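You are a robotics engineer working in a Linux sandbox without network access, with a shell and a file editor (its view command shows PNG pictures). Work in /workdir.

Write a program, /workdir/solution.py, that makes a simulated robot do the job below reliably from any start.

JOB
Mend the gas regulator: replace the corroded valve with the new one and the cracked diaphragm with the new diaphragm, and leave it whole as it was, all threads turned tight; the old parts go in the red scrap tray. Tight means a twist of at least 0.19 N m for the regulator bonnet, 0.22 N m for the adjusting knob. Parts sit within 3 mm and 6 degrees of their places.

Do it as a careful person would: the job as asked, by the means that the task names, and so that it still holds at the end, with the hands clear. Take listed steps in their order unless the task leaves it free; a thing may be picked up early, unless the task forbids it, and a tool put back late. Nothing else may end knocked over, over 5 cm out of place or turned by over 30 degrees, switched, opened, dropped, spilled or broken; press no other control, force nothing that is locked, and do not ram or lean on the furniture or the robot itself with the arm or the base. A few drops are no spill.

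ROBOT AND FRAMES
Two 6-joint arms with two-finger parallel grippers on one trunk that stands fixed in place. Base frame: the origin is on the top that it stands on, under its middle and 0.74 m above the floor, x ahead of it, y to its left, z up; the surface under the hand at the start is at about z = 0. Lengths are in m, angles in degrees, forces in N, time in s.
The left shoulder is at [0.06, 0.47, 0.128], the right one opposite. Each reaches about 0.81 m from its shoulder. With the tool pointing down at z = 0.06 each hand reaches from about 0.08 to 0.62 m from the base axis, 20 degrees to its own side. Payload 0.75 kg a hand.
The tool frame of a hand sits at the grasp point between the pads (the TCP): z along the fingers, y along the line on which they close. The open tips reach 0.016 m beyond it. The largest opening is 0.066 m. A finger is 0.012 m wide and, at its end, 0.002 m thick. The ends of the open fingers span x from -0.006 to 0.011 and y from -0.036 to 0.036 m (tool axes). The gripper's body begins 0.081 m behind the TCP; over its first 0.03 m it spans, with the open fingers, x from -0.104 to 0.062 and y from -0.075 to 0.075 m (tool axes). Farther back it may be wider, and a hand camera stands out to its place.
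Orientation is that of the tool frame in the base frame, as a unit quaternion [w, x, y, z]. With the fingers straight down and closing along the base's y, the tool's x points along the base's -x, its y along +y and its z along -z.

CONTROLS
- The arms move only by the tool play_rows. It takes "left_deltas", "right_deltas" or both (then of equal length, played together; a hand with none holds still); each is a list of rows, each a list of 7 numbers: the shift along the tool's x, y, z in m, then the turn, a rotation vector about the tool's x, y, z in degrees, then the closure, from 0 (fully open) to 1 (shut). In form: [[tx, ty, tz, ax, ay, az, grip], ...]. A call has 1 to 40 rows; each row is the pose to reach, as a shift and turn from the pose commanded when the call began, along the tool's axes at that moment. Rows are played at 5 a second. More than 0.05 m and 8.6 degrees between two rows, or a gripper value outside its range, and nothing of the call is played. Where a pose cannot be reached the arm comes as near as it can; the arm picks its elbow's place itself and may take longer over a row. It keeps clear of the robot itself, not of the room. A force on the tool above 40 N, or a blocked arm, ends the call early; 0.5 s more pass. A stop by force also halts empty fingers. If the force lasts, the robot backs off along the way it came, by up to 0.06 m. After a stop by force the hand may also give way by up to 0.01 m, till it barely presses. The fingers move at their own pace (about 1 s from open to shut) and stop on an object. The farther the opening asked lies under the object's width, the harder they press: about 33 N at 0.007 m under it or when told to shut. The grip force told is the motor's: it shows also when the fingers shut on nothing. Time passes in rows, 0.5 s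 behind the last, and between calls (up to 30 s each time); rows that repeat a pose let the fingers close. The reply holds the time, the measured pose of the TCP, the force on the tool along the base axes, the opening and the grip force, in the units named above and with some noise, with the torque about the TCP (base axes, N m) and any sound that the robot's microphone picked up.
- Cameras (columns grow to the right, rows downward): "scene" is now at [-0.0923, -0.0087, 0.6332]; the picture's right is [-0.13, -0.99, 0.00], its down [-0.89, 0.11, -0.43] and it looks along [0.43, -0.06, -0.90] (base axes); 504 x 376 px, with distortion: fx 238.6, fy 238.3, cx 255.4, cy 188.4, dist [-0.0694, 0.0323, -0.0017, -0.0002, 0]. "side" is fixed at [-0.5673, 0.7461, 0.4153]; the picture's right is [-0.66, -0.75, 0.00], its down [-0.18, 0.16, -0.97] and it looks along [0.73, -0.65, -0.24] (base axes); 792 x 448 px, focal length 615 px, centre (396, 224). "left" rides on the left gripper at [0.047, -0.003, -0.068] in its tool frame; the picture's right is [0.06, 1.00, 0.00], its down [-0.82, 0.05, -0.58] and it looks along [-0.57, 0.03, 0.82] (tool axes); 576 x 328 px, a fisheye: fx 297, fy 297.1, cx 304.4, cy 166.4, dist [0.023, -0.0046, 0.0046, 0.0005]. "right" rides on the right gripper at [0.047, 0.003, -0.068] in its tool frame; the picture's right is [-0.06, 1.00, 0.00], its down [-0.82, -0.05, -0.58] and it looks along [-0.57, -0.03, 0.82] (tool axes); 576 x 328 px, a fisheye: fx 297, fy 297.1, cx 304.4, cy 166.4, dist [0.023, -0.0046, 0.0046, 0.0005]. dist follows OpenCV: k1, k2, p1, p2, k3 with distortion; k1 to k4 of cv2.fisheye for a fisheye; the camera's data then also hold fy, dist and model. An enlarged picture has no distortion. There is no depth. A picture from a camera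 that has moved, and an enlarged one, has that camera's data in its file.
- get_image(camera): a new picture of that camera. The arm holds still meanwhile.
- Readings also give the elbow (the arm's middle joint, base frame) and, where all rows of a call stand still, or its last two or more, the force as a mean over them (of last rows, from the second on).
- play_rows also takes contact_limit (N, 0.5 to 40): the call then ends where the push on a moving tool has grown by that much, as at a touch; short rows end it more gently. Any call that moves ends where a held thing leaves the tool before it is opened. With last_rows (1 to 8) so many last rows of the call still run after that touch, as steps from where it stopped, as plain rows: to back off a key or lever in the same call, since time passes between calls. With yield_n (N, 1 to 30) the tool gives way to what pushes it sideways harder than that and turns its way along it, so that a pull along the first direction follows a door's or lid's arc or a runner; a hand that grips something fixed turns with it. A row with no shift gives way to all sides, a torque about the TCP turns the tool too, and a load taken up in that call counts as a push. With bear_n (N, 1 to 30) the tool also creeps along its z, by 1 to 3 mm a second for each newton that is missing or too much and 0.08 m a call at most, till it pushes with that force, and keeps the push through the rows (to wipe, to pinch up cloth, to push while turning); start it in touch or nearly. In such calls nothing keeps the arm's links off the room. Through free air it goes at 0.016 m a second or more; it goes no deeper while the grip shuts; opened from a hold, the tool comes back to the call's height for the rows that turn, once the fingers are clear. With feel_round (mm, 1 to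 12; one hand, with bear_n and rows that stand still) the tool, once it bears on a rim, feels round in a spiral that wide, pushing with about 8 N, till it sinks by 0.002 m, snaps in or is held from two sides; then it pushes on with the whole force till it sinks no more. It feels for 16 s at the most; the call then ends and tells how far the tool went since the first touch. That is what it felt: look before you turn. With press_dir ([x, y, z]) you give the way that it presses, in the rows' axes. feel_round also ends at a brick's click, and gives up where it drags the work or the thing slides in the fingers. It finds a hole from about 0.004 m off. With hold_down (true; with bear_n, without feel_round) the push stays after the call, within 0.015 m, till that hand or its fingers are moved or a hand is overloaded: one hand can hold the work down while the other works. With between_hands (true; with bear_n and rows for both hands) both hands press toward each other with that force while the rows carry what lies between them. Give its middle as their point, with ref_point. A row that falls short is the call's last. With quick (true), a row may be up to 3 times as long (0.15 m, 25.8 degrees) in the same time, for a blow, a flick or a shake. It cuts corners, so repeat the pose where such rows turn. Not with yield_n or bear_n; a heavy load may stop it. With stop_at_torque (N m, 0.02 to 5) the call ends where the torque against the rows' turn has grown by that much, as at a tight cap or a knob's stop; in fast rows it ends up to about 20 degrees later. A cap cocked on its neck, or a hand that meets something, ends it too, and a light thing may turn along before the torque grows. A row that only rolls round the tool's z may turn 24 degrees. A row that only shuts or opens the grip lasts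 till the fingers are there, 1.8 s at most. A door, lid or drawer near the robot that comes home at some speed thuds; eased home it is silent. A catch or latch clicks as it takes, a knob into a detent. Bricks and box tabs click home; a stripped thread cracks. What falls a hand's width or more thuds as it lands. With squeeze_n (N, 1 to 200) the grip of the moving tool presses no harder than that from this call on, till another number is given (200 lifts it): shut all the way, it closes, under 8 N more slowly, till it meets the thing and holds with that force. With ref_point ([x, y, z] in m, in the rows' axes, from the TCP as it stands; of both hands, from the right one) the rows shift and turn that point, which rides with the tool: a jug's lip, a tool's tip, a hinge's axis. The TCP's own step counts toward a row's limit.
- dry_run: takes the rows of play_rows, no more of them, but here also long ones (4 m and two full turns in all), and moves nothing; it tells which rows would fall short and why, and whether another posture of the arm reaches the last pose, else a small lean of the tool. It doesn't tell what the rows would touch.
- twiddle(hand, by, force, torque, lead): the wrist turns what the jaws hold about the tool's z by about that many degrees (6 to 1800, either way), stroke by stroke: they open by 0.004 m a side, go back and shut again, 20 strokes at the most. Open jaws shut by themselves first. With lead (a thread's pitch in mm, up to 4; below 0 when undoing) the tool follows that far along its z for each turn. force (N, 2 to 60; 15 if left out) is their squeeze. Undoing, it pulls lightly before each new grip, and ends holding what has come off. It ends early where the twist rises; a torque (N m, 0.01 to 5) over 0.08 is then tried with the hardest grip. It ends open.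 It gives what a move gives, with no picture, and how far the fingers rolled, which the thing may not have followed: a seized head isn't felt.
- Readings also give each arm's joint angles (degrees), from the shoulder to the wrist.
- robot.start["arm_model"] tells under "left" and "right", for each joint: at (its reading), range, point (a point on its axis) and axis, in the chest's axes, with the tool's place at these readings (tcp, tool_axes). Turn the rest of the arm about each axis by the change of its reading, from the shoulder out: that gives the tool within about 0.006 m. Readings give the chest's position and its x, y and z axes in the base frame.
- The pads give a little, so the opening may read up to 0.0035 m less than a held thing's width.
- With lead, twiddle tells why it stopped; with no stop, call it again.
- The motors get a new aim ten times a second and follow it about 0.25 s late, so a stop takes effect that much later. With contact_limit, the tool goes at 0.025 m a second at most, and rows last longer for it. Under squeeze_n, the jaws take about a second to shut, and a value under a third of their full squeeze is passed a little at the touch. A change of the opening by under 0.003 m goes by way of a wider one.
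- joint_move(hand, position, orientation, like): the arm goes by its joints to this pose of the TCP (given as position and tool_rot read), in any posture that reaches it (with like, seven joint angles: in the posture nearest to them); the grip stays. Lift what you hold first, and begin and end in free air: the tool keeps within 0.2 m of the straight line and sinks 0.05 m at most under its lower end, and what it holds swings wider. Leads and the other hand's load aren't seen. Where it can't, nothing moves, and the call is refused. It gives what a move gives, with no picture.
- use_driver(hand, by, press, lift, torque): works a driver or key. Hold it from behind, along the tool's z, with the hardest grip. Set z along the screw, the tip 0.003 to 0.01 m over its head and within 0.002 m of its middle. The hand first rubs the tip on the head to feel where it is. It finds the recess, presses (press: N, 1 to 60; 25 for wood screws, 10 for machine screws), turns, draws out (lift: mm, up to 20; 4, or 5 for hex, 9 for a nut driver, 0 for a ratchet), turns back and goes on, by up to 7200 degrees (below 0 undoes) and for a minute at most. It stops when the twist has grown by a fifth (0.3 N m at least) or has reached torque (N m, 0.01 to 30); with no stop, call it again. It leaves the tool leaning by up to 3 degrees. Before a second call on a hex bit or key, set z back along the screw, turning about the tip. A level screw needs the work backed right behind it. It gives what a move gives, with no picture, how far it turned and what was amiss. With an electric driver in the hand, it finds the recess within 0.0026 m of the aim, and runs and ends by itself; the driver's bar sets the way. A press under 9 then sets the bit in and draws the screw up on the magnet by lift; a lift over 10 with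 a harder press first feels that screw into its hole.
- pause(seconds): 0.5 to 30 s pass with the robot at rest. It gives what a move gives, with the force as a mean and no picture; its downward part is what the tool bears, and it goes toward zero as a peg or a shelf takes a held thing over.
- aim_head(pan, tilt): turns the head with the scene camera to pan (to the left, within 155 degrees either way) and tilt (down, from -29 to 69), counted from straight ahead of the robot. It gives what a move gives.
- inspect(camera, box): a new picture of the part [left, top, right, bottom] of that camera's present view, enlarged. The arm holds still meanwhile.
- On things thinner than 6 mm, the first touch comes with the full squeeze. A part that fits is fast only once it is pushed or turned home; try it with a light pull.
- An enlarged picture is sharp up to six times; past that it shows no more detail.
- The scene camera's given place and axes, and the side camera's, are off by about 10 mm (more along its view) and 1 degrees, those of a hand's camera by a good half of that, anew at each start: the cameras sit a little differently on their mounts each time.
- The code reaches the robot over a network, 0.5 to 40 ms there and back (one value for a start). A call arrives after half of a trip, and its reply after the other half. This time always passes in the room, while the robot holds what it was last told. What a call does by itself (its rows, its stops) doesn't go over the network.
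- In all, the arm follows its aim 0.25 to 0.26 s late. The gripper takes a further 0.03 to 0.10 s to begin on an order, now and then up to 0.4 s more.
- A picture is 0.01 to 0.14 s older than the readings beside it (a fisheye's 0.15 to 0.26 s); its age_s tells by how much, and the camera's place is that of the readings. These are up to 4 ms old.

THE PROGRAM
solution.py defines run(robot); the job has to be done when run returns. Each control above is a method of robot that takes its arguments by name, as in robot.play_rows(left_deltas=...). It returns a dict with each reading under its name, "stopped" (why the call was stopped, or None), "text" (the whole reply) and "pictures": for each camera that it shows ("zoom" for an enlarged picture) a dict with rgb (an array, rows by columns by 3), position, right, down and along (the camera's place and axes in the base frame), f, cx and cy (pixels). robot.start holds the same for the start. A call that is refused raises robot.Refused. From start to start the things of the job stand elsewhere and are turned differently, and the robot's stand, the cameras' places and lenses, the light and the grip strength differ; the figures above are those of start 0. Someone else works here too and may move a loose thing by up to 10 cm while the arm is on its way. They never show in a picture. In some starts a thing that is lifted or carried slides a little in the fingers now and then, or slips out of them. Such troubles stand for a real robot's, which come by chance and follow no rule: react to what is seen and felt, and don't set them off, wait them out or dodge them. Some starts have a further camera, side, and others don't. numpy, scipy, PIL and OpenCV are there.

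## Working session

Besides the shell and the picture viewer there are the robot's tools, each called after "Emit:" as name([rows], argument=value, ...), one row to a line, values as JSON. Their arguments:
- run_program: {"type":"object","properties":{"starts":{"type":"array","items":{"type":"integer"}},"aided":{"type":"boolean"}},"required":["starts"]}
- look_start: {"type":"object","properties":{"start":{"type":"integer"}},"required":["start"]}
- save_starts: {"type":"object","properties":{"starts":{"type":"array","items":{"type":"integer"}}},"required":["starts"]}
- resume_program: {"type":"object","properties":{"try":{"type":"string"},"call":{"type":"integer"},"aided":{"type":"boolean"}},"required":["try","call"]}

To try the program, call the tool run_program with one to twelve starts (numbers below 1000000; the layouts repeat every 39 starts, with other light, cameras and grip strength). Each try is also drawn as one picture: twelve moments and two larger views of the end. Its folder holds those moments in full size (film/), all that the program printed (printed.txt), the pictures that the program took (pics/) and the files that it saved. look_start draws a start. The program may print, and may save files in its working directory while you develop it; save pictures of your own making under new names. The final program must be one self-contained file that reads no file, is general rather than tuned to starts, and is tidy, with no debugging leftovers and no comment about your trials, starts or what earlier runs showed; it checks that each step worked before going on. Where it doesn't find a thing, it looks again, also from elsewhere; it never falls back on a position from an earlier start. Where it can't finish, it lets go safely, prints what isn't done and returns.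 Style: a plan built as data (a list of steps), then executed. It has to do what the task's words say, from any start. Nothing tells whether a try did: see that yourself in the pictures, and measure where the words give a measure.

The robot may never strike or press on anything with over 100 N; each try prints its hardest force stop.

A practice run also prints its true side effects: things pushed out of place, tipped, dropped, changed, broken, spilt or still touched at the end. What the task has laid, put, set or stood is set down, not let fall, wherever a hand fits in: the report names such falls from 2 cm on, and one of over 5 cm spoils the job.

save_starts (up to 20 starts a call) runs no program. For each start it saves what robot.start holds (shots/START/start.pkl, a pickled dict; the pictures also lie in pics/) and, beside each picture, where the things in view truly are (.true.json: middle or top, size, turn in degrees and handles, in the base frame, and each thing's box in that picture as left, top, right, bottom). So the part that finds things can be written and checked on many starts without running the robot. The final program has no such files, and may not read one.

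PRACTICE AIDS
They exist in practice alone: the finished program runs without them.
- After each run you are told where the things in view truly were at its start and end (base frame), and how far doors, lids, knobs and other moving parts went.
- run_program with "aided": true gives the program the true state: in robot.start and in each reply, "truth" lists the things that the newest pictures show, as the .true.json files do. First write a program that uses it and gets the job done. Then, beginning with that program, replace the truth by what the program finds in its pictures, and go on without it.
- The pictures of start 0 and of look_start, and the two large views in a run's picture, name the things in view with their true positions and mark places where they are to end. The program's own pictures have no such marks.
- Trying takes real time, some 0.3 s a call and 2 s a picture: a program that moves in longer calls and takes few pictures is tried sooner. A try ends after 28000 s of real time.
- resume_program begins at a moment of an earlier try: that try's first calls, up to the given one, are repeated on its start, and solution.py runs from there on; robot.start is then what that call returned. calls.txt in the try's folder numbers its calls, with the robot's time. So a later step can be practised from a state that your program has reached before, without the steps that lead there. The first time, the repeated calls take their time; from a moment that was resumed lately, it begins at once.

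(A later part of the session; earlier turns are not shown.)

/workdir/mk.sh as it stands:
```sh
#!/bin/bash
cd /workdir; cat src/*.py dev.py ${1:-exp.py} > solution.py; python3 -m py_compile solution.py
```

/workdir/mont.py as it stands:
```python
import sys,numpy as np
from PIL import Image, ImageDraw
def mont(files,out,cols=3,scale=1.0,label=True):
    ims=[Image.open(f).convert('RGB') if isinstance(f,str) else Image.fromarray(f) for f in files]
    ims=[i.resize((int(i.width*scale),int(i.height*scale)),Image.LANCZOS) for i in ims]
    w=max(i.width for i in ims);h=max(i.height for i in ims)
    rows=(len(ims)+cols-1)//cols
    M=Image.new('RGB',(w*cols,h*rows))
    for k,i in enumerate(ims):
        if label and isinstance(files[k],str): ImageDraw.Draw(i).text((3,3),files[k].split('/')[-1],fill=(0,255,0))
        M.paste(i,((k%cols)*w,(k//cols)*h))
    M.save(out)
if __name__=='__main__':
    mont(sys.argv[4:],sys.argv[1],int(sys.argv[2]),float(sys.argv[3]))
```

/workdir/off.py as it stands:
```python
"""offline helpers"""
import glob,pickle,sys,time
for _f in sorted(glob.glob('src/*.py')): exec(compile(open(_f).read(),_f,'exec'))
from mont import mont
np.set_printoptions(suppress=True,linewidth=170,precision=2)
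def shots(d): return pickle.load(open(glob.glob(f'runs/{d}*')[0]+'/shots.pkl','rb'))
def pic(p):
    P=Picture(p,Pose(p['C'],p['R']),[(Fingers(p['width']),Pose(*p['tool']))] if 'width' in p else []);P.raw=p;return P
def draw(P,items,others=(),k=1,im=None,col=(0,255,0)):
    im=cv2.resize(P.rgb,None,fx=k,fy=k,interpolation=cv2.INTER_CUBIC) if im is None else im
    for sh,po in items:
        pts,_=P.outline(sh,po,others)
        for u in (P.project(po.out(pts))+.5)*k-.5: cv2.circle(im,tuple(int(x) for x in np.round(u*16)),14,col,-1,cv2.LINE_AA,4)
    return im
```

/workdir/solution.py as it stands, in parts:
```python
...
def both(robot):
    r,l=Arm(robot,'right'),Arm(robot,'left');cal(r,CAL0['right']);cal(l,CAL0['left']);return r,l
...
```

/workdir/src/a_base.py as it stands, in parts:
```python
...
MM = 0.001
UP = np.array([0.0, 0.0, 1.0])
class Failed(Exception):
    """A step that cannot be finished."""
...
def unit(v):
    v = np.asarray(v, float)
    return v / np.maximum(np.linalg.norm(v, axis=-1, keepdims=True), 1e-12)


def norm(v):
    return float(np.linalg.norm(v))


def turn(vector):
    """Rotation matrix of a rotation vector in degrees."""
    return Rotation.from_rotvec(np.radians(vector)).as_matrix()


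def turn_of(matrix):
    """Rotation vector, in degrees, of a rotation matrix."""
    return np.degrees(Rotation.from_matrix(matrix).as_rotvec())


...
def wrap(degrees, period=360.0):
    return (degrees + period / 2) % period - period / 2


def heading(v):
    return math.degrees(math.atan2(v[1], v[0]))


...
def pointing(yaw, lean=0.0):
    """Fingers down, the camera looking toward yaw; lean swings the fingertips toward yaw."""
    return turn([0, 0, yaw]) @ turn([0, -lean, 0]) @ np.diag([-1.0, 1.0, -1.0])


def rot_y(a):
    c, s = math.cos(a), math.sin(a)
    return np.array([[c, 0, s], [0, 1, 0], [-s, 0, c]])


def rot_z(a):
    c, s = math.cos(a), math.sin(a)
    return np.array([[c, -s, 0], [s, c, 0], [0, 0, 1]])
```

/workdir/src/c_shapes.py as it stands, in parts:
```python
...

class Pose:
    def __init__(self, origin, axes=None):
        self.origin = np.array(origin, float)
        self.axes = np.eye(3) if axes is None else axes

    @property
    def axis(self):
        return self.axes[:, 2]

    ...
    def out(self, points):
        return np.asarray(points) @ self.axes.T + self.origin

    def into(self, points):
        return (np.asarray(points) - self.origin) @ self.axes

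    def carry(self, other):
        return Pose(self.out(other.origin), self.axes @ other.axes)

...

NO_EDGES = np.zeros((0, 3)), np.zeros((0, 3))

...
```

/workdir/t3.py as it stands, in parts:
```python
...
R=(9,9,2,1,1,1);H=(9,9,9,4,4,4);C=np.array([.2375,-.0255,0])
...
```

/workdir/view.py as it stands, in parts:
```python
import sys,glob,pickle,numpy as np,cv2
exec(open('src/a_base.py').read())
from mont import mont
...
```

View /workdir/pics/m.png

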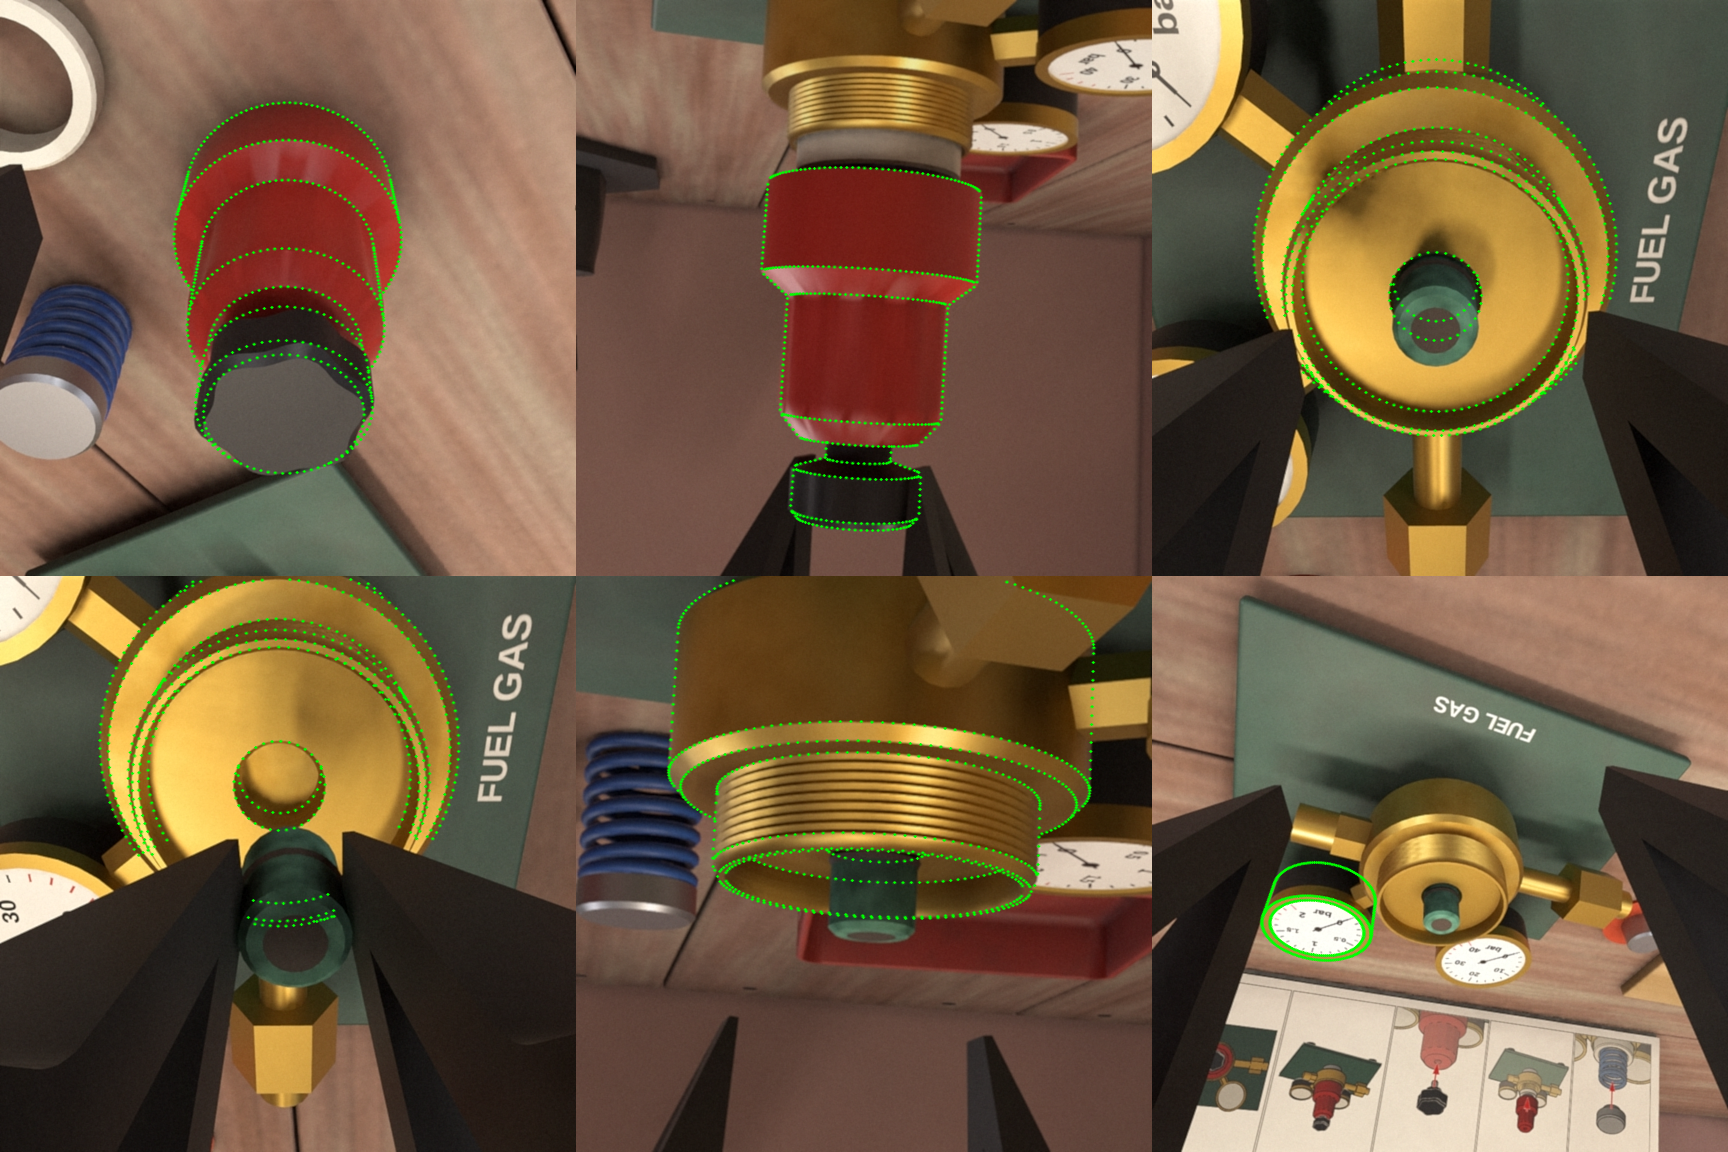

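```bash
cd /workdir
python3 - <<'EOF'
import re
s=open('src/c_shapes.py').read()
i=s.index('class Pose:');j=s.index('NO_EDGES =')
pose=s[i:j];open('src/c_shapes.py','w').write(s[:i]+s[j:])
a=open('src/a_base.py').read()
open('src/a_base.py','w').write(a+'\n\n'+pose.rstrip()+'\n')
EOF
cat > src/b_arm.py <<'EOF'


# ---------------------------------------------------------------- the arms

UPPER_ARM = np.array([0.05955, 0.0, 0.3])
FOREARM, HAND = 0.3, 0.19974
TIP = 0.016
OPENING = 0.066
JOINT_RANGE = np.radians([[-170, -100, 12, -120, -100, -172], [170, 68, 165, 120, 121, 172]])
DEAD_BAND = np.radians([0.26, 0.46, 0.38, 0.11, 0.02, 0.32])
MOUNT_AXES = {
    "right": [[-0.0591, -0.816, -0.5751], [0.9983, -0.0484, -0.0339], [-0.0002, -0.5761, 0.8174]],
    "left": [[0.062, -0.8164, -0.5742], [0.9981, 0.0509, 0.0354], [0.0003, -0.5753, 0.8179]],
}
# Errors of an arm: six joint zeros, the shift and the turn of its camera's mount, and the length of its hand.
ERROR_SPREAD = np.r_[np.radians([1.5, 1.5, 1.5, 3, 3, 5]), [5 * MM] * 3, np.radians([0.7] * 3), 2 * MM]


class Chain:
    """Kinematics of one arm, with its errors."""

    def __init__(self, hand):
        self.hand = hand
        self.side = 1 if hand == "right" else -1
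        self.shoulder = np.array([0.06, -0.47 * self.side, 0.128])
        self.nominal_mount = Pose([0.04707, 0.0028 * self.side, -0.0684], Rotation.from_matrix(MOUNT_AXES[hand]).as_matrix())
        self.set_errors(np.zeros(13))

    def set_errors(self, errors):
        self.zeros, self.longer = errors[:6], errors[12]
        self.mount = Pose(self.nominal_mount.origin + errors[6:9], turn(np.degrees(errors[9:12])) @ self.nominal_mount.axes)

    def links(self, q):
        """TCP, tool axes, joint axes and points on them at the joint angles q."""
        s = self.side
        waist = rot_z(s * q[0])
        upper = waist @ rot_y(q[1])
        elbow = self.shoulder + upper @ UPPER_ARM
        fore = upper @ rot_y(q[2])
        wrist = elbow + FOREARM * fore[:, 2]
        rolled = fore @ rot_z(s * q[3])
        tool = rolled @ rot_y(q[4]) @ rot_z(s * q[5])
        axes = np.array([s * UP, waist[:, 1], waist[:, 1], s * fore[:, 2], rolled[:, 1], s * tool[:, 2]])
        points = np.array([self.shoulder, self.shoulder, elbow, wrist, wrist, wrist])
        return wrist + HAND * tool[:, 2], tool, axes, points

    def jacobian(self, q):
        tcp, _, axes, points = self.links(q)
        return np.vstack([np.cross(axes, tcp - points).T, axes.T])

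    def tool_at(self, q):
        """True pose of the tool at the joint readings q."""
        tcp, tool = self.links(q + self.zeros)[:2]
        return Pose(tcp + self.longer * tool[:, 2], tool)

    def solve(self, pose):
        """Joint readings that truly give this pose of the tool, or None where there are none."""
        s = self.side
        wrist = pose.origin - (HAND + self.longer) * pose.axis - self.shoulder
        upper, span = norm(UPPER_ARM), norm(wrist)
        bend = (span ** 2 - upper ** 2 - FOREARM ** 2) / (2 * upper * FOREARM)
        if abs(bend) >= math.cos(math.radians(12)):
            return None
        bend, offset = math.acos(bend), math.atan2(UPPER_ARM[0], UPPER_ARM[2])
        q0 = s * math.atan2(wrist[1], wrist[0])
        q1 = (math.atan2(norm(wrist[:2]), wrist[2]) - offset
              - math.atan2(FOREARM * math.sin(bend), upper + FOREARM * math.cos(bend)))
        q2 = bend + offset
        rest = (rot_z(s * q0) @ rot_y(q1 + q2)).T @ pose.axes
        q = np.array([q0, q1, q2, s * math.atan2(rest[1, 2], rest[0, 2]), math.acos(np.clip(rest[2, 2], -1, 1)),
                      s * math.atan2(rest[2, 1], -rest[2, 0])]) - self.zeros
        q[5] = wrap(q[5], 2 * math.pi)
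        return q if np.all((JOINT_RANGE[0] < q) & (q < JOINT_RANGE[1])) else None

    def sag(self, q):
        """How far each motor's aim has to lead its joint to bear the arm's weight."""
        _, tool, axes, points = self.links(q)
        shoulder, elbow, wrist = points[1:4]
        places = np.array([shoulder + 0.68 * (elbow - shoulder), elbow + 0.62 * (wrist - elbow), wrist + 0.1 * tool[:, 2]])
        borne = 9.81 * np.array([0.8, 0.73, 0.8]) * (np.arange(6)[:, None] <= [1, 2, 5])
        lever = borne @ places - borne.sum(1)[:, None] * points
        return np.radians([0, 0.17, 0.15, 0.5, 0.5, 0]) * (axes[:, 0] * lever[:, 1] - axes[:, 1] * lever[:, 0])


class Arm(Chain):
    """One arm, moved in true coordinates. The motors' aim leads each joint by its sag and friction."""

    def __init__(self, robot, hand):
        super().__init__(hand)
        self.robot, self.other = robot, None
        self.read(robot.start)
        self.closure = float(np.clip(1 - self.width / OPENING, 0, 1))
        self.lose_aim()

    def read(self, reply):
        name = self.hand + "_"
        q = np.radians(np.delete(reply[name + "joint angles"], 2))
        w, x, y, z = reply[name + "tool_rot"]
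        tcp, tool = self.links(q)[:2]
        miss = np.r_[reply[name + "position"] - tcp,
                     Rotation.from_matrix(Rotation.from_quat([x, y, z, w]).as_matrix() @ tool.T).as_rotvec()]
        weight = 1 / np.array([6e-5] * 3 + [8e-4] * 3)
        system = np.vstack([self.jacobian(q) * weight[:, None], np.eye(6) / 5e-4])
        self.q = q + np.linalg.lstsq(system, np.r_[miss * weight, np.zeros(6)], rcond=None)[0]
        self.width = reply[name + "width"]
        self.force = np.array(reply[name + "contact_force"])
        self.torque = np.array(reply[name + "ft_torque"])
        self.reply = reply

    def lose_aim(self):
        """Where the motors' aim is not known, takes it to be in the middle of the friction."""
        self.aim = self.q + self.sag(self.q)
        self.drift = np.zeros(6)

    @property
    def tool(self):
        return self.tool_at(self.q)

    @property
    def camera(self):
        return self.tool.carry(self.mount)

    def play(self, aims, closures=None, **options):
        """Plays joint aims as rows. Tells whether they ran to their end."""
        closures = [self.closure] * len(aims) if closures is None else closures
        for first in range(0, len(aims), 40):
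            origin, frame = self.links(self.aim)[:2]
            rows = []
            for aim, closure in zip(aims[first:first + 40], closures[first:first + 40]):
                tcp, tool = self.links(aim)[:2]
                rows.append([float(v) for v in (*frame.T @ (tcp - origin), *turn_of(frame.T @ tool), closure)])
            reply = self.robot.play_rows(**{self.hand + "_deltas": rows}, **options)
            self.read(reply)
            self.other.read(reply)
            self.aim, self.closure = aim, closure
            if reply["stopped"]:
                self.lose_aim()
                return False
        return True

    def follow(self, joints, hold=2, free=True, **options):
        """Moves through joint readings. In free air, the rest of the error refines the aim's lead."""
        before = last = self.q
        lead = np.clip(self.aim - last - self.sag(last) - self.drift, -DEAD_BAND, DEAD_BAND)
        aims = []
        for q in joints:
            lead = np.clip(lead + 12 * (q - last), -DEAD_BAND, DEAD_BAND)
            aims.append(q + self.sag(q) + self.drift + lead)
            last = q
        if not self.play(aims + aims[-1:] * hold, **options):
            return False
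        if free:
            slack = self.aim - self.q - self.sag(self.q)
            moved = (np.abs(self.q - before) > np.radians(0.06)) & (np.abs(lead) > 0.9 * DEAD_BAND)
            if len(joints) < 3:
                moved &= (self.q - before) * lead > 0
            self.drift = np.where(moved, slack - lead, np.clip(self.drift, slack - DEAD_BAND, slack + DEAD_BAND))
        return True

    def arc(self, first, last, step=0.035):
        """Joint readings from one posture to another, evenly spaced."""
        change = last - first
        speed = max(norm(self.jacobian(q)[:3] @ change) for q in (first, first + change / 2, last))
        count = 1 + int(max(speed / step, np.degrees(np.abs(change[[0, 3, 4, 5]]).sum() + abs(change[1] + change[2])) / 8))
        return [first + change * k / count for k in range(1, count + 1)]

    def line(self, first, end, step=0.02):
        """Joint readings along a straight line from a posture to a pose, or None where it leaves the arm's reach."""
        start, last = self.tool_at(first), self.solve(end)
        if last is None:
            return None
        shift, rotation = end.origin - start.origin, turn_of(end.axes @ start.axes.T)
        count = 1 + int(max(norm(shift) / step, norm(rotation) / 6))
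        joints = [self.solve(Pose(start.origin + k * shift, turn(k * rotation) @ start.axes))
                  for k in np.arange(1, count) / count] + [last]
        if any(q is None for q in joints) or np.abs(np.diff([first] + joints, axis=0)).max() > 0.5:
            return None
        return joints

    def move(self, pose, step=0.02, **options):
        joints = self.line(self.q, pose, step)
        if joints is None:
            raise Failed(f"the {self.hand} arm cannot reach {np.round(pose.origin, 3)}")
        return self.follow(joints, **options)

    def settle(self, pose, within=0.5 * MM, tries=8):
        """Small corrections until the tool is where it should be."""
        goal = self.solve(pose)
        for _ in range(tries):
            miss = pose.origin - self.tool.origin
            if goal is None or (norm(miss * [1, 1, 0.5]) < within and norm(turn_of(pose.axes @ self.tool.axes.T)) < 0.8):
                return True
            step = goal - self.q
            step[np.abs(step) < np.radians([0.03, 0.08, 0.08, 0.1, 0, 0.4])] = 0
            jacobian = self.jacobian(self.q)[:3]
            step[3:5] += np.clip(np.linalg.lstsq(jacobian[:, 3:5], miss - jacobian @ step, rcond=None)[0], -0.004, 0.004)
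            self.follow([self.q + step], hold=2)
        return False

    def open_to(self, width, **options):
        closure = float(np.clip(1 - width / OPENING, 0, 1))
        self.play([self.aim] * 2, [closure] * 2, **options)
EOF
cat > dev.py <<'EOF'

import pickle
np.set_printoptions(suppress=True,linewidth=170,precision=2)
def show(a,tag=''):
    T=a.tool;p,R=T.origin,T.axes
    print(tag,'t',a.reply['time'],p*1000,'tilt',np.degrees(R[:2,2]),'yaw %.1f'%heading(-R[:,0]),'F',a.force,'T',a.torque,'w %.1f'%(a.width*1000),a.reply[a.hand+'_gripper_force'],a.reply['stopped'] or '')
def extra(r):
    keys=('time','left','right','chest','head')
    return ' | '.join(l for l in r['text'].split('\n') if not l.startswith(keys))
def truth(r,names=None):
    for t in r.get('truth',[]):
        if any(k in t['name'] for k in (names or ['valve','diaph','bonnet','knob','spring','ring','button','body'])): print('   T',t['name'],t.get('centre'),t.get('size'),'yaw',t.get('yaw'),'tilt',t.get('tilt'),t.get('foot_top_z'))
SHOTS=[]
def shot(robot,a,box,tag=''):
    rep=robot.inspect(camera=a.hand if a else 'scene',box=box);p=dict(rep['pictures']['zoom']);p.update(tag=tag,truth=rep.get('truth'),hand=a.hand if a else 'scene')
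    if a: p.update(q=a.q,C=a.camera.origin,R=a.camera.axes,tool=(a.tool.origin,a.tool.axes),width=a.width)
    else: p.update(C=np.array(p['position']),R=np.c_[p['right'],p['down'],p['along']])
    SHOTS.append(p);return rep
def dump(): pickle.dump(SHOTS,open('shots.pkl','wb'))
def look(robot,a,pt,size,tag=''):
    v=a.camera.into(pt);t=math.atan2(norm(v[:2]),v[2]);uv=np.array([304.4,166.4])+297*t*unit(v[:2]);r=297*size/2/norm(v)
    return shot(robot,a,[int(max(0,uv[0]-r)),int(max(0,uv[1]-r)),int(min(576,uv[0]+r)),int(min(328,uv[1]+r))],tag)
EOF
cat > exp.py <<'EOF'
POSES=[(.22,-.22,.24,60,0),(.30,-.28,.22,150,-15),(.30,-.10,.22,170,10),(.24,-.02,.22,95,25),(.30,-.12,.22,100,-20),(.32,-.25,.2,125,25),(.2,-.08,.22,20,15),(.22,-.16,.22,-30,-15),(.25,-.2,.22,-70,15),(.24,-.06,.22,60,-5)]
def run(robot):
    r,l=Arm(robot,'right'),Arm(robot,'left');r.other,l.other=l,r
    def go(a,x,y,z,yaw,lean):
        q=a.solve(Pose([x,y*a.side,z],pointing(yaw*a.side,lean)))
        if q is None: print('unreachable',x,y,z,yaw,lean);return False
        a.follow(a.arc(a.q,q));return True
    for a in (r,l): go(a,.33,-.42,.25,10,0)
    S=robot.start['pictures']['scene'];C=Pose(S['position'],np.c_[S['right'],S['down'],S['along']])
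    for x,y in ((.3,0),(.13,-.27),(.13,0),(.13,.27),(.38,.27),(.38,0),(.38,-.27)):
        v=C.into([x,y,0]);uv=v[:2]/v[2]*S['f']+[S['cx'],S['cy']];h=np.array([.5,.4] if x==.3 else [.19,.15])*S['f']/v[2]
        shot(robot,None,[int(t) for t in np.r_[np.maximum(uv-h,0),np.minimum(uv+h,[504,376])]],'scene')
    for a in (r,l):
        for k,p in enumerate(POSES):
            if go(a,*p):
                shot(robot,a,[90,0,520,328],'cal')
                if k==0: look(robot,a,a.tool.out([0,0,0.008]),0.1,'fingers')
        go(a,.33,-.42,.25,10,0)
    dump()
EOF
./mk.sh
```

```text
(no output)
```

Emit:
run_program(starts=[0,2,3,4,7,9,10,13,15,18], aided=true)

```text
start 0: the program ran to its end; ended at 98 s after 53 calls; force stops 0; side effects: none; picture: runs/017_start0/film.png
truly, at the start (base frame, m): regulator body middle [0.25, -0.026, 0.036], turned -94.0 degrees; new valve middle [0.059, 0.146, 0.011], turned 126.0 degrees; new diaphragm middle [0.302, 0.129, 0.01], turned 146.0 degrees; regulator bonnet middle [0.242, -0.025, 0.093], turned -94.0 degrees; adjusting knob middle [0.242, -0.025, 0.133], turned -94.0 degrees; scrap tray top [0.33, -0.28, 0.004], turned -83.0 degrees; regulator leaflet middle [0.532, 0.031, 0.133], turned -92.0 degrees; service board middle [0.254, 0.269, 0.005], turned -92.0 degrees; red scrap tray middle [0.33, -0.28, 0.014], turned -83.0 degrees
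truly, at the end (base frame, m): regulator body middle [0.25, -0.026, 0.036], turned -94.0 degrees; new valve middle [0.059, 0.146, 0.011], turned 126.0 degrees; new diaphragm middle [0.302, 0.129, 0.01], turned 146.0 degrees; regulator bonnet middle [0.242, -0.025, 0.093], turned -94.0 degrees; adjusting knob middle [0.242, -0.025, 0.133], turned -94.0 degrees; scrap tray top [0.33, -0.28, 0.004], turned -83.0 degrees; red towel middle [0.277, 0.57, 0.02], its own corners [[0.238, 0.565, 0.001], [0.199, 0.5, 0.022], [0.226, 0.526, 0.032], [0.307, 0.693, 0.001]], 25% lying open; red scrap tray middle [0.33, -0.28, 0.014], turned -83.0 degrees; service board middle [0.254, 0.269, 0.005], turned -92.0 degrees; blue t-shirt middle [0.535, 0.624, 0.044], its own corners (two of the hem, then the upper outer ends) [[0.526, 0.718, 0.005], [0.554, 0.613, 0.002], [0.406, 0.704, 0.012], [0.595, 0.693, 0.001]], the middle of its top edge [0.504, 0.513, 0.004], 12% lying open; bent rod middle [0.224, 0.732, 0.022], turned -88.0 degrees

start 2: the program ran to its end; ended at 99 s after 53 calls; force stops 0; side effects: none; picture: runs/017_start2/film.png
truly, at the start (base frame, m): regulator body middle [0.239, -0.013, 0.036], turned -70.0 degrees; new valve middle [0.147, 0.236, 0.02], turned 143.0 degrees; new diaphragm middle [0.328, 0.166, 0.019], turned 112.0 degrees; regulator bonnet middle [0.232, -0.015, 0.093], turned -70.0 degrees; adjusting knob middle [0.232, -0.015, 0.133], turned -70.0 degrees; scrap tray top [0.25, -0.303, 0.004], turned -75.0 degrees; regulator leaflet middle [0.543, -0.124, 0.133], turned -90.0 degrees; red scrap tray middle [0.25, -0.303, 0.014], turned -75.0 degrees; service board middle [0.276, 0.264, 0.005], turned -89.0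 degrees
truly, at the end (base frame, m): regulator body middle [0.239, -0.013, 0.036], turned -70.0 degrees; new valve middle [0.147, 0.236, 0.02], turned 143.0 degrees; new diaphragm middle [0.328, 0.166, 0.019], turned 112.0 degrees; regulator bonnet middle [0.232, -0.015, 0.093], turned -70.0 degrees; adjusting knob middle [0.232, -0.015, 0.133], turned -70.0 degrees; scrap tray top [0.25, -0.303, 0.004], turned -75.0 degrees; red scrap tray middle [0.25, -0.303, 0.014], turned -75.0 degrees; red towel middle [0.277, 0.57, 0.02], its own corners [[0.238, 0.565, 0.001], [0.199, 0.5, 0.022], [0.226, 0.526, 0.032], [0.307, 0.693, 0.001]], 25% lying open; service board middle [0.276, 0.264, 0.005], turned -89.0 degrees; blue t-shirt middle [0.535, 0.624, 0.044], its own corners (two of the hem, then the upper outer ends) [[0.526, 0.718, 0.005], [0.554, 0.613, 0.002], [0.406, 0.704, 0.012], [0.595, 0.693, 0.001]], the middle of its top edge [0.504, 0.513, 0.004], 12% lying open; regulator leaflet middle [0.543, -0.124, 0.133], turned -90.0 degrees; bent rod middle [0.224, 0.732, 0.022], turned -88.0 degrees

start 3: the program ran to its end; ended at 99 s after 53 calls; force stops 0; side effects: none; picture: runs/017_start3/film.png
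truly, at the start (base frame, m): regulator body middle [0.173, -0.018, 0.036], turned -88.0 degrees; new valve middle [0.284, -0.079, 0.011], turned -74.0 degrees; new diaphragm middle [0.091, 0.22, 0.015], turned 102.0 degrees; regulator bonnet middle [0.166, -0.018, 0.093], turned -88.0 degrees; adjusting knob middle [0.166, -0.018, 0.133], turned -88.0 degrees; scrap tray top [0.28, -0.263, 0.004], turned -61.0 degrees; red scrap tray middle [0.28, -0.263, 0.014], turned -61.0 degrees; regulator leaflet middle [0.535, 0.066, 0.133], turned -94.0 degrees; service board middle [0.237, 0.25, 0.005], turned -88.0 degrees
truly, at the end (base frame, m): regulator body middle [0.173, -0.018, 0.036], turned -88.0 degrees; new valve middle [0.284, -0.079, 0.011], turned -74.0 degrees; new diaphragm middle [0.091, 0.22, 0.015], turned 102.0 degrees; regulator bonnet middle [0.166, -0.018, 0.093], turned -88.0 degrees; adjusting knob middle [0.166, -0.018, 0.133], turned -88.0 degrees; scrap tray top [0.28, -0.263, 0.004], turned -61.0 degrees; red towel middle [0.277, 0.57, 0.02], its own corners [[0.238, 0.565, 0.001], [0.199, 0.5, 0.022], [0.226, 0.526, 0.032], [0.307, 0.693, 0.001]], 25% lying open; red scrap tray middle [0.28, -0.263, 0.014], turned -61.0 degrees; service board middle [0.237, 0.25, 0.005], turned -88.0 degrees; blue t-shirt middle [0.535, 0.624, 0.044], its own corners (two of the hem, then the upper outer ends) [[0.526, 0.718, 0.005], [0.554, 0.613, 0.002], [0.406, 0.704, 0.012], [0.595, 0.693, 0.001]], the middle of its top edge [0.504, 0.513, 0.004], 12% lying open; bent rod middle [0.224, 0.732, 0.022], turned -88.0 degrees; regulator leaflet middle [0.535, 0.066, 0.133], turned -94.0 degrees

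start 4: the program ran to its end; ended at 99 s after 53 calls; force stops 0; side effects: none; picture: runs/017_start4/film.png
truly, at the start (base frame, m): regulator body middle [0.277, 0.013, 0.036], turned -94.0 degrees; new valve middle [0.169, -0.118, 0.011], turned 80.0 degrees; new diaphragm middle [0.279, 0.228, 0.019], turned -178.0 degrees; regulator bonnet middle [0.27, 0.014, 0.093], turned -94.0 degrees; adjusting knob middle [0.27, 0.014, 0.133], turned -94.0 degrees; scrap tray top [0.263, -0.288, 0.004], turned -69.0 degrees; service board middle [0.269, 0.266, 0.005], turned -100.0 degrees; regulator leaflet middle [0.545, -0.001, 0.133], turned -90.0 degrees; red scrap tray middle [0.263, -0.288, 0.014], turned -69.0 degrees
truly, at the end (base frame, m): regulator body middle [0.277, 0.013, 0.036], turned -94.0 degrees; new valve middle [0.169, -0.118, 0.011], turned 80.0 degrees; new diaphragm middle [0.279, 0.228, 0.019], turned -178.0 degrees; regulator bonnet middle [0.27, 0.014, 0.093], turned -94.0 degrees; adjusting knob middle [0.27, 0.014, 0.133], turned -94.0 degrees; scrap tray top [0.263, -0.288, 0.004], turned -69.0 degrees; red towel middle [0.277, 0.57, 0.02], its own corners [[0.238, 0.565, 0.001], [0.199, 0.5, 0.022], [0.226, 0.526, 0.032], [0.307, 0.693, 0.001]], 25% lying open; red scrap tray middle [0.263, -0.288, 0.014], turned -69.0 degrees; service board middle [0.269, 0.266, 0.005], turned -100.0 degrees; blue t-shirt middle [0.535, 0.624, 0.044], its own corners (two of the hem, then the upper outer ends) [[0.526, 0.718, 0.005], [0.554, 0.613, 0.002], [0.406, 0.704, 0.012], [0.595, 0.693, 0.001]], the middle of its top edge [0.504, 0.513, 0.004], 12% lying open

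start 7: the program ran to its end; ended at 97 s after 53 calls; force stops 0; side effects: none; picture: runs/017_start7/film.png
truly, at the start (base frame, m): regulator body middle [0.159, -0.028, 0.036], turned -78.0 degrees; new valve middle [0.071, 0.295, 0.011], turned -78.0 degrees; new diaphragm middle [0.185, 0.256, 0.019], turned -107.0 degrees; regulator bonnet middle [0.152, -0.029, 0.093], turned -78.0 degrees; adjusting knob middle [0.152, -0.029, 0.133], turned -78.0 degrees; scrap tray top [0.264, -0.261, 0.004], turned -93.0 degrees; red scrap tray middle [0.264, -0.261, 0.014], turned -93.0 degrees; regulator leaflet middle [0.531, 0.032, 0.133], turned -87.0 degrees; service board middle [0.264, 0.222, 0.005], turned -89.0 degrees
truly, at the end (base frame, m): regulator body middle [0.159, -0.028, 0.036], turned -78.0 degrees; new valve middle [0.071, 0.295, 0.011], turned -78.0 degrees; new diaphragm middle [0.185, 0.256, 0.019], turned -107.0 degrees; regulator bonnet middle [0.152, -0.029, 0.093], turned -78.0 degrees; adjusting knob middle [0.152, -0.029, 0.133], turned -78.0 degrees; scrap tray top [0.264, -0.261, 0.004], turned -93.0 degrees; red towel middle [0.277, 0.57, 0.02], its own corners [[0.239, 0.565, 0.001], [0.199, 0.5, 0.022], [0.226, 0.526, 0.032], [0.307, 0.692, 0.001]], 25% lying open; red scrap tray middle [0.264, -0.261, 0.014], turned -93.0 degrees; service board middle [0.264, 0.222, 0.005], turned -89.0 degrees; blue t-shirt middle [0.536, 0.623, 0.044], its own corners (two of the hem, then the upper outer ends) [[0.526, 0.718, 0.005], [0.554, 0.613, 0.002], [0.406, 0.703, 0.012], [0.595, 0.693, 0.001]], the middle of its top edge [0.504, 0.513, 0.004], 12% lying open; bent rod middle [0.225, 0.732, 0.022],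 turned -88.0 degrees

start 9: the program ran to its end; ended at 99 s after 53 calls; force stops 0; side effects: none; picture: runs/017_start9/film.png
truly, at the start (base frame, m): regulator body middle [0.234, -0.013, 0.036], turned -124.0 degrees; new valve middle [0.279, 0.288, 0.02], turned -152.0 degrees; new diaphragm middle [0.11, 0.171, 0.01], turned 7.0 degrees; regulator bonnet middle [0.228, -0.009, 0.093], turned -124.0 degrees; adjusting knob middle [0.228, -0.009, 0.133], turned -124.0 degrees; scrap tray top [0.414, -0.261, 0.004], turned -108.0 degrees; service board middle [0.376, 0.263, 0.005], turned -84.0 degrees; red scrap tray middle [0.414, -0.261, 0.014], turned -108.0 degrees; regulator leaflet middle [0.64, 0.015, 0.133], turned -93.0 degrees
truly, at the end (base frame, m): regulator body middle [0.234, -0.013, 0.036], turned -124.0 degrees; new valve middle [0.279, 0.288, 0.02], turned -152.0 degrees; new diaphragm middle [0.11, 0.171, 0.01], turned 7.0 degrees; regulator bonnet middle [0.228, -0.009, 0.093], turned -124.0 degrees; adjusting knob middle [0.228, -0.009, 0.133], turned -124.0 degrees; scrap tray top [0.414, -0.261, 0.004], turned -108.0 degrees; red towel middle [0.377, 0.57, 0.02], its own corners [[0.339, 0.565, 0.001], [0.299, 0.5, 0.022], [0.326, 0.526, 0.032], [0.407, 0.692, 0.001]], 25% lying open; service board middle [0.376, 0.263, 0.005], turned -84.0 degrees; red scrap tray middle [0.414, -0.261, 0.014], turned -108.0 degrees; bent rod middle [0.325, 0.732, 0.022], turned -88.0 degrees; clamp strap middle [0.203, 0.739, 0.016], turned 2.0 degrees; blue t-shirt middle [0.636, 0.623, 0.044], its own corners (two of the hem, then the upper outer ends) [[0.626, 0.718, 0.005], [0.654, 0.613, 0.002], [0.506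, 0.703, 0.012], [0.695, 0.693, 0.001]], the middle of its top edge [0.604, 0.513, 0.004], 12% lying open; wing nut middle [0.126, 0.739, 0.019], turned -50.0 degrees

start 10: the program ran to its end; ended at 100 s after 53 calls; force stops 0; side effects: none; picture: runs/017_start10/film.png
truly, at the start (base frame, m): regulator body middle [0.249, 0.0, 0.036], turned -122.0 degrees; new valve middle [0.257, 0.187, 0.02], turned 154.0 degrees; new diaphragm middle [0.441, 0.027, 0.01], turned -150.0 degrees; regulator bonnet middle [0.242, 0.004, 0.093], turned -122.0 degrees; adjusting knob middle [0.242, 0.004, 0.133], turned -122.0 degrees; scrap tray top [0.451, -0.27, 0.004], turned -90.0 degrees; red scrap tray middle [0.451, -0.27, 0.014], turned -90.0 degrees; service board middle [0.351, 0.259, 0.005], turned -101.0 degrees; regulator leaflet middle [0.637, -0.058, 0.133], turned -92.0 degrees
truly, at the end (base frame, m): regulator body middle [0.249, 0.0, 0.036], turned -122.0 degrees; new valve middle [0.257, 0.187, 0.02], turned 154.0 degrees; new diaphragm middle [0.441, 0.027, 0.01], turned -150.0 degrees; regulator bonnet middle [0.242, 0.004, 0.093], turned -122.0 degrees; adjusting knob middle [0.242, 0.004, 0.133], turned -122.0 degrees; scrap tray top [0.451, -0.27, 0.004], turned -90.0 degrees; red towel middle [0.377, 0.57, 0.02], its own corners [[0.338, 0.565, 0.001], [0.299, 0.5, 0.022], [0.326, 0.526, 0.032], [0.407, 0.693, 0.001]], 25% lying open; service board middle [0.351, 0.259, 0.005], turned -101.0 degrees; red scrap tray middle [0.451, -0.27, 0.014], turned -90.0 degrees; bent rod middle [0.324, 0.732, 0.022], turned -88.0 degrees; clamp strap middle [0.203, 0.739, 0.016], turned 2.0 degrees; blue t-shirt middle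 [0.635, 0.624, 0.044], its own corners (two of the hem, then the upper outer ends) [[0.626, 0.718, 0.005], [0.654, 0.613, 0.002], [0.506, 0.704, 0.012], [0.695, 0.693, 0.001]], the middle of its top edge [0.604, 0.513, 0.004], 12% lying open; wing nut middle [0.126, 0.739, 0.019], turned -50.0 degrees

start 13: the program ran to its end; ended at 96 s after 53 calls; force stops 0; side effects: none; picture: runs/017_start13/film.png
truly, at the start (base frame, m): regulator body middle [0.342, -0.082, 0.036], turned -108.0 degrees; new valve middle [0.202, -0.102, 0.011], turned -38.0 degrees; new diaphragm middle [0.304, 0.08, 0.015], turned 177.0 degrees; regulator bonnet middle [0.334, -0.08, 0.093], turned -108.0 degrees; adjusting knob middle [0.334, -0.08, 0.133], turned -108.0 degrees; scrap tray top [0.343, -0.336, 0.004], turned -107.0 degrees; red scrap tray middle [0.343, -0.336, 0.014], turned -107.0 degrees; service board middle [0.284, 0.199, 0.005], turned -96.0 degrees; regulator leaflet middle [0.574, -0.117, 0.133], turned -94.0 degrees
truly, at the end (base frame, m): regulator body middle [0.342, -0.082, 0.036], turned -108.0 degrees; new valve middle [0.202, -0.102, 0.011], turned -38.0 degrees; new diaphragm middle [0.304, 0.08, 0.015], turned 177.0 degrees; regulator bonnet middle [0.334, -0.08, 0.093], turned -108.0 degrees; adjusting knob middle [0.334, -0.08, 0.133], turned -108.0 degrees; scrap tray top [0.343, -0.336, 0.004], turned -107.0 degrees; red towel middle [0.327, 0.52, 0.02], its own corners [[0.289, 0.515, 0.001], [0.249, 0.45, 0.022], [0.276, 0.476, 0.032], [0.357, 0.642, 0.001]], 25% lying open; red scrap tray middle [0.343, -0.336, 0.014], turned -107.0 degrees; service board middle [0.284, 0.199, 0.005], turned -96.0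 degrees; blue t-shirt middle [0.586, 0.573, 0.044], its own corners (two of the hem, then the upper outer ends) [[0.576, 0.668, 0.005], [0.604, 0.563, 0.002], [0.456, 0.653, 0.012], [0.645, 0.643, 0.001]], the middle of its top edge [0.554, 0.463, 0.004], 12% lying open; regulator leaflet middle [0.574, -0.117, 0.133], turned -94.0 degrees; rod board middle [0.201, 0.764, 0.01], turned -90.0 degrees

start 15: the program ran to its end; ended at 98 s after 53 calls; force stops 0; side effects: none; picture: runs/017_start15/film.png
truly, at the start (base frame, m): regulator body middle [0.41, -0.025, 0.036], turned -57.0 degrees; new valve middle [0.192, -0.013, 0.011], turned 149.0 degrees; new diaphragm middle [0.133, 0.21, 0.01], turned -159.0 degrees; regulator bonnet middle [0.404, -0.029, 0.093], turned -57.0 degrees; adjusting knob middle [0.404, -0.029, 0.133], turned -57.0 degrees; scrap tray top [0.447, -0.263, 0.004], turned -84.0 degrees; service board middle [0.373, 0.224, 0.005], turned -87.0 degrees; red scrap tray middle [0.447, -0.263, 0.014], turned -84.0 degrees; regulator leaflet middle [0.651, 0.06, 0.133], turned -90.0 degrees
truly, at the end (base frame, m): regulator body middle [0.41, -0.025, 0.036], turned -57.0 degrees; new valve middle [0.192, -0.013, 0.011], turned 149.0 degrees; new diaphragm middle [0.133, 0.21, 0.01], turned -159.0 degrees; regulator bonnet middle [0.404, -0.029, 0.093], turned -57.0 degrees; adjusting knob middle [0.404, -0.029, 0.133], turned -57.0 degrees; scrap tray top [0.447, -0.263, 0.004], turned -84.0 degrees; red towel middle [0.377, 0.57, 0.02], its own corners [[0.338, 0.565, 0.001], [0.299, 0.5, 0.022], [0.326, 0.526, 0.032], [0.407, 0.693, 0.001]], 25% lying open; red scrap tray middle [0.447, -0.263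, 0.014], turned -84.0 degrees; service board middle [0.373, 0.224, 0.005], turned -87.0 degrees; bent rod middle [0.324, 0.732, 0.022], turned -88.0 degrees; clamp strap middle [0.203, 0.739, 0.016], turned 2.0 degrees; blue t-shirt middle [0.635, 0.624, 0.044], its own corners (two of the hem, then the upper outer ends) [[0.626, 0.718, 0.005], [0.654, 0.613, 0.002], [0.506, 0.704, 0.012], [0.695, 0.693, 0.001]], the middle of its top edge [0.604, 0.513, 0.004], 12% lying open

start 18: the program ran to its end; ended at 97 s after 53 calls; force stops 0; side effects: none; picture: runs/017_start18/film.png
truly, at the start (base frame, m): regulator body middle [0.183, -0.066, 0.036], turned -114.0 degrees; new valve middle [0.32, 0.1, 0.007], turned 171.0 degrees; new diaphragm middle [0.167, 0.275, 0.01], turned 40.0 degrees; regulator bonnet middle [0.176, -0.063, 0.093], turned -114.0 degrees; adjusting knob middle [0.176, -0.063, 0.133], turned -114.0 degrees; scrap tray top [0.306, -0.328, 0.004], turned -103.0 degrees; red scrap tray middle [0.306, -0.328, 0.014], turned -103.0 degrees; regulator leaflet middle [0.594, -0.117, 0.133], turned -88.0 degrees; service board middle [0.327, 0.223, 0.005], turned -100.0 degrees
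truly, at the end (base frame, m): regulator body middle [0.183, -0.066, 0.036], turned -114.0 degrees; new valve middle [0.32, 0.1, 0.007], turned 171.0 degrees; new diaphragm middle [0.167, 0.275, 0.01], turned 40.0 degrees; regulator bonnet middle [0.176, -0.063, 0.093], turned -114.0 degrees; adjusting knob middle [0.176, -0.063, 0.133], turned -114.0 degrees; scrap tray top [0.306, -0.328, 0.004], turned -103.0 degrees; red towel middle [0.327, 0.52, 0.02], its own corners [[0.289, 0.515, 0.001], [0.249, 0.45, 0.022], [0.276, 0.476, 0.032], [0.357, 0.642, 0.001]], 25% lying open; red scrap tray middle [0.306, -0.328, 0.014], turned -103.0 degrees; service board middle [0.327, 0.223, 0.005], turned -100.0 degrees; bent rod middle [0.275, 0.682, 0.022], turned -88.0 degrees; blue t-shirt middle [0.586, 0.573, 0.044], its own corners (two of the hem, then the upper outer ends) [[0.576, 0.668, 0.005], [0.604, 0.563, 0.002], [0.456, 0.653, 0.012], [0.645, 0.643, 0.001]], the middle of its top edge [0.554, 0.463, 0.004], 12% lying open; clamp strap middle [0.153, 0.689, 0.016], turned 2.0 degrees; bent rod middle [0.275, 0.764, 0.022], turned -92.0 degrees; regulator leaflet middle [0.594, -0.117, 0.133], turned -88.0 degrees; wing nut middle [0.076, 0.689, 0.019], turned -50.0 degrees; rod board middle [0.201, 0.764, 0.01], turned -90.0 degrees
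```

```bash
cd /workdir; cat runs/017_start0/printed.txt; python3 -c "
from off import *
S=shots('017_start10');print([(p['tag'],p['rgb'].shape[:2],round(p['f'])) for p in S[:10]])
mont([p['rgb'] for p in S[:18]],'pics/m.png',6,.55)"
```

```text
[('scene', (376, 504), 336), ('scene', (376, 504), 818), ('scene', (376, 504), 804), ('scene', (376, 504), 762), ('scene', (376, 504), 934), ('scene', (376, 504), 976), ('scene', (376, 504), 995), ('cal', (576, 576), 290), ('fingers', (576, 576), 413), ('cal', (576, 576), 290)]
```

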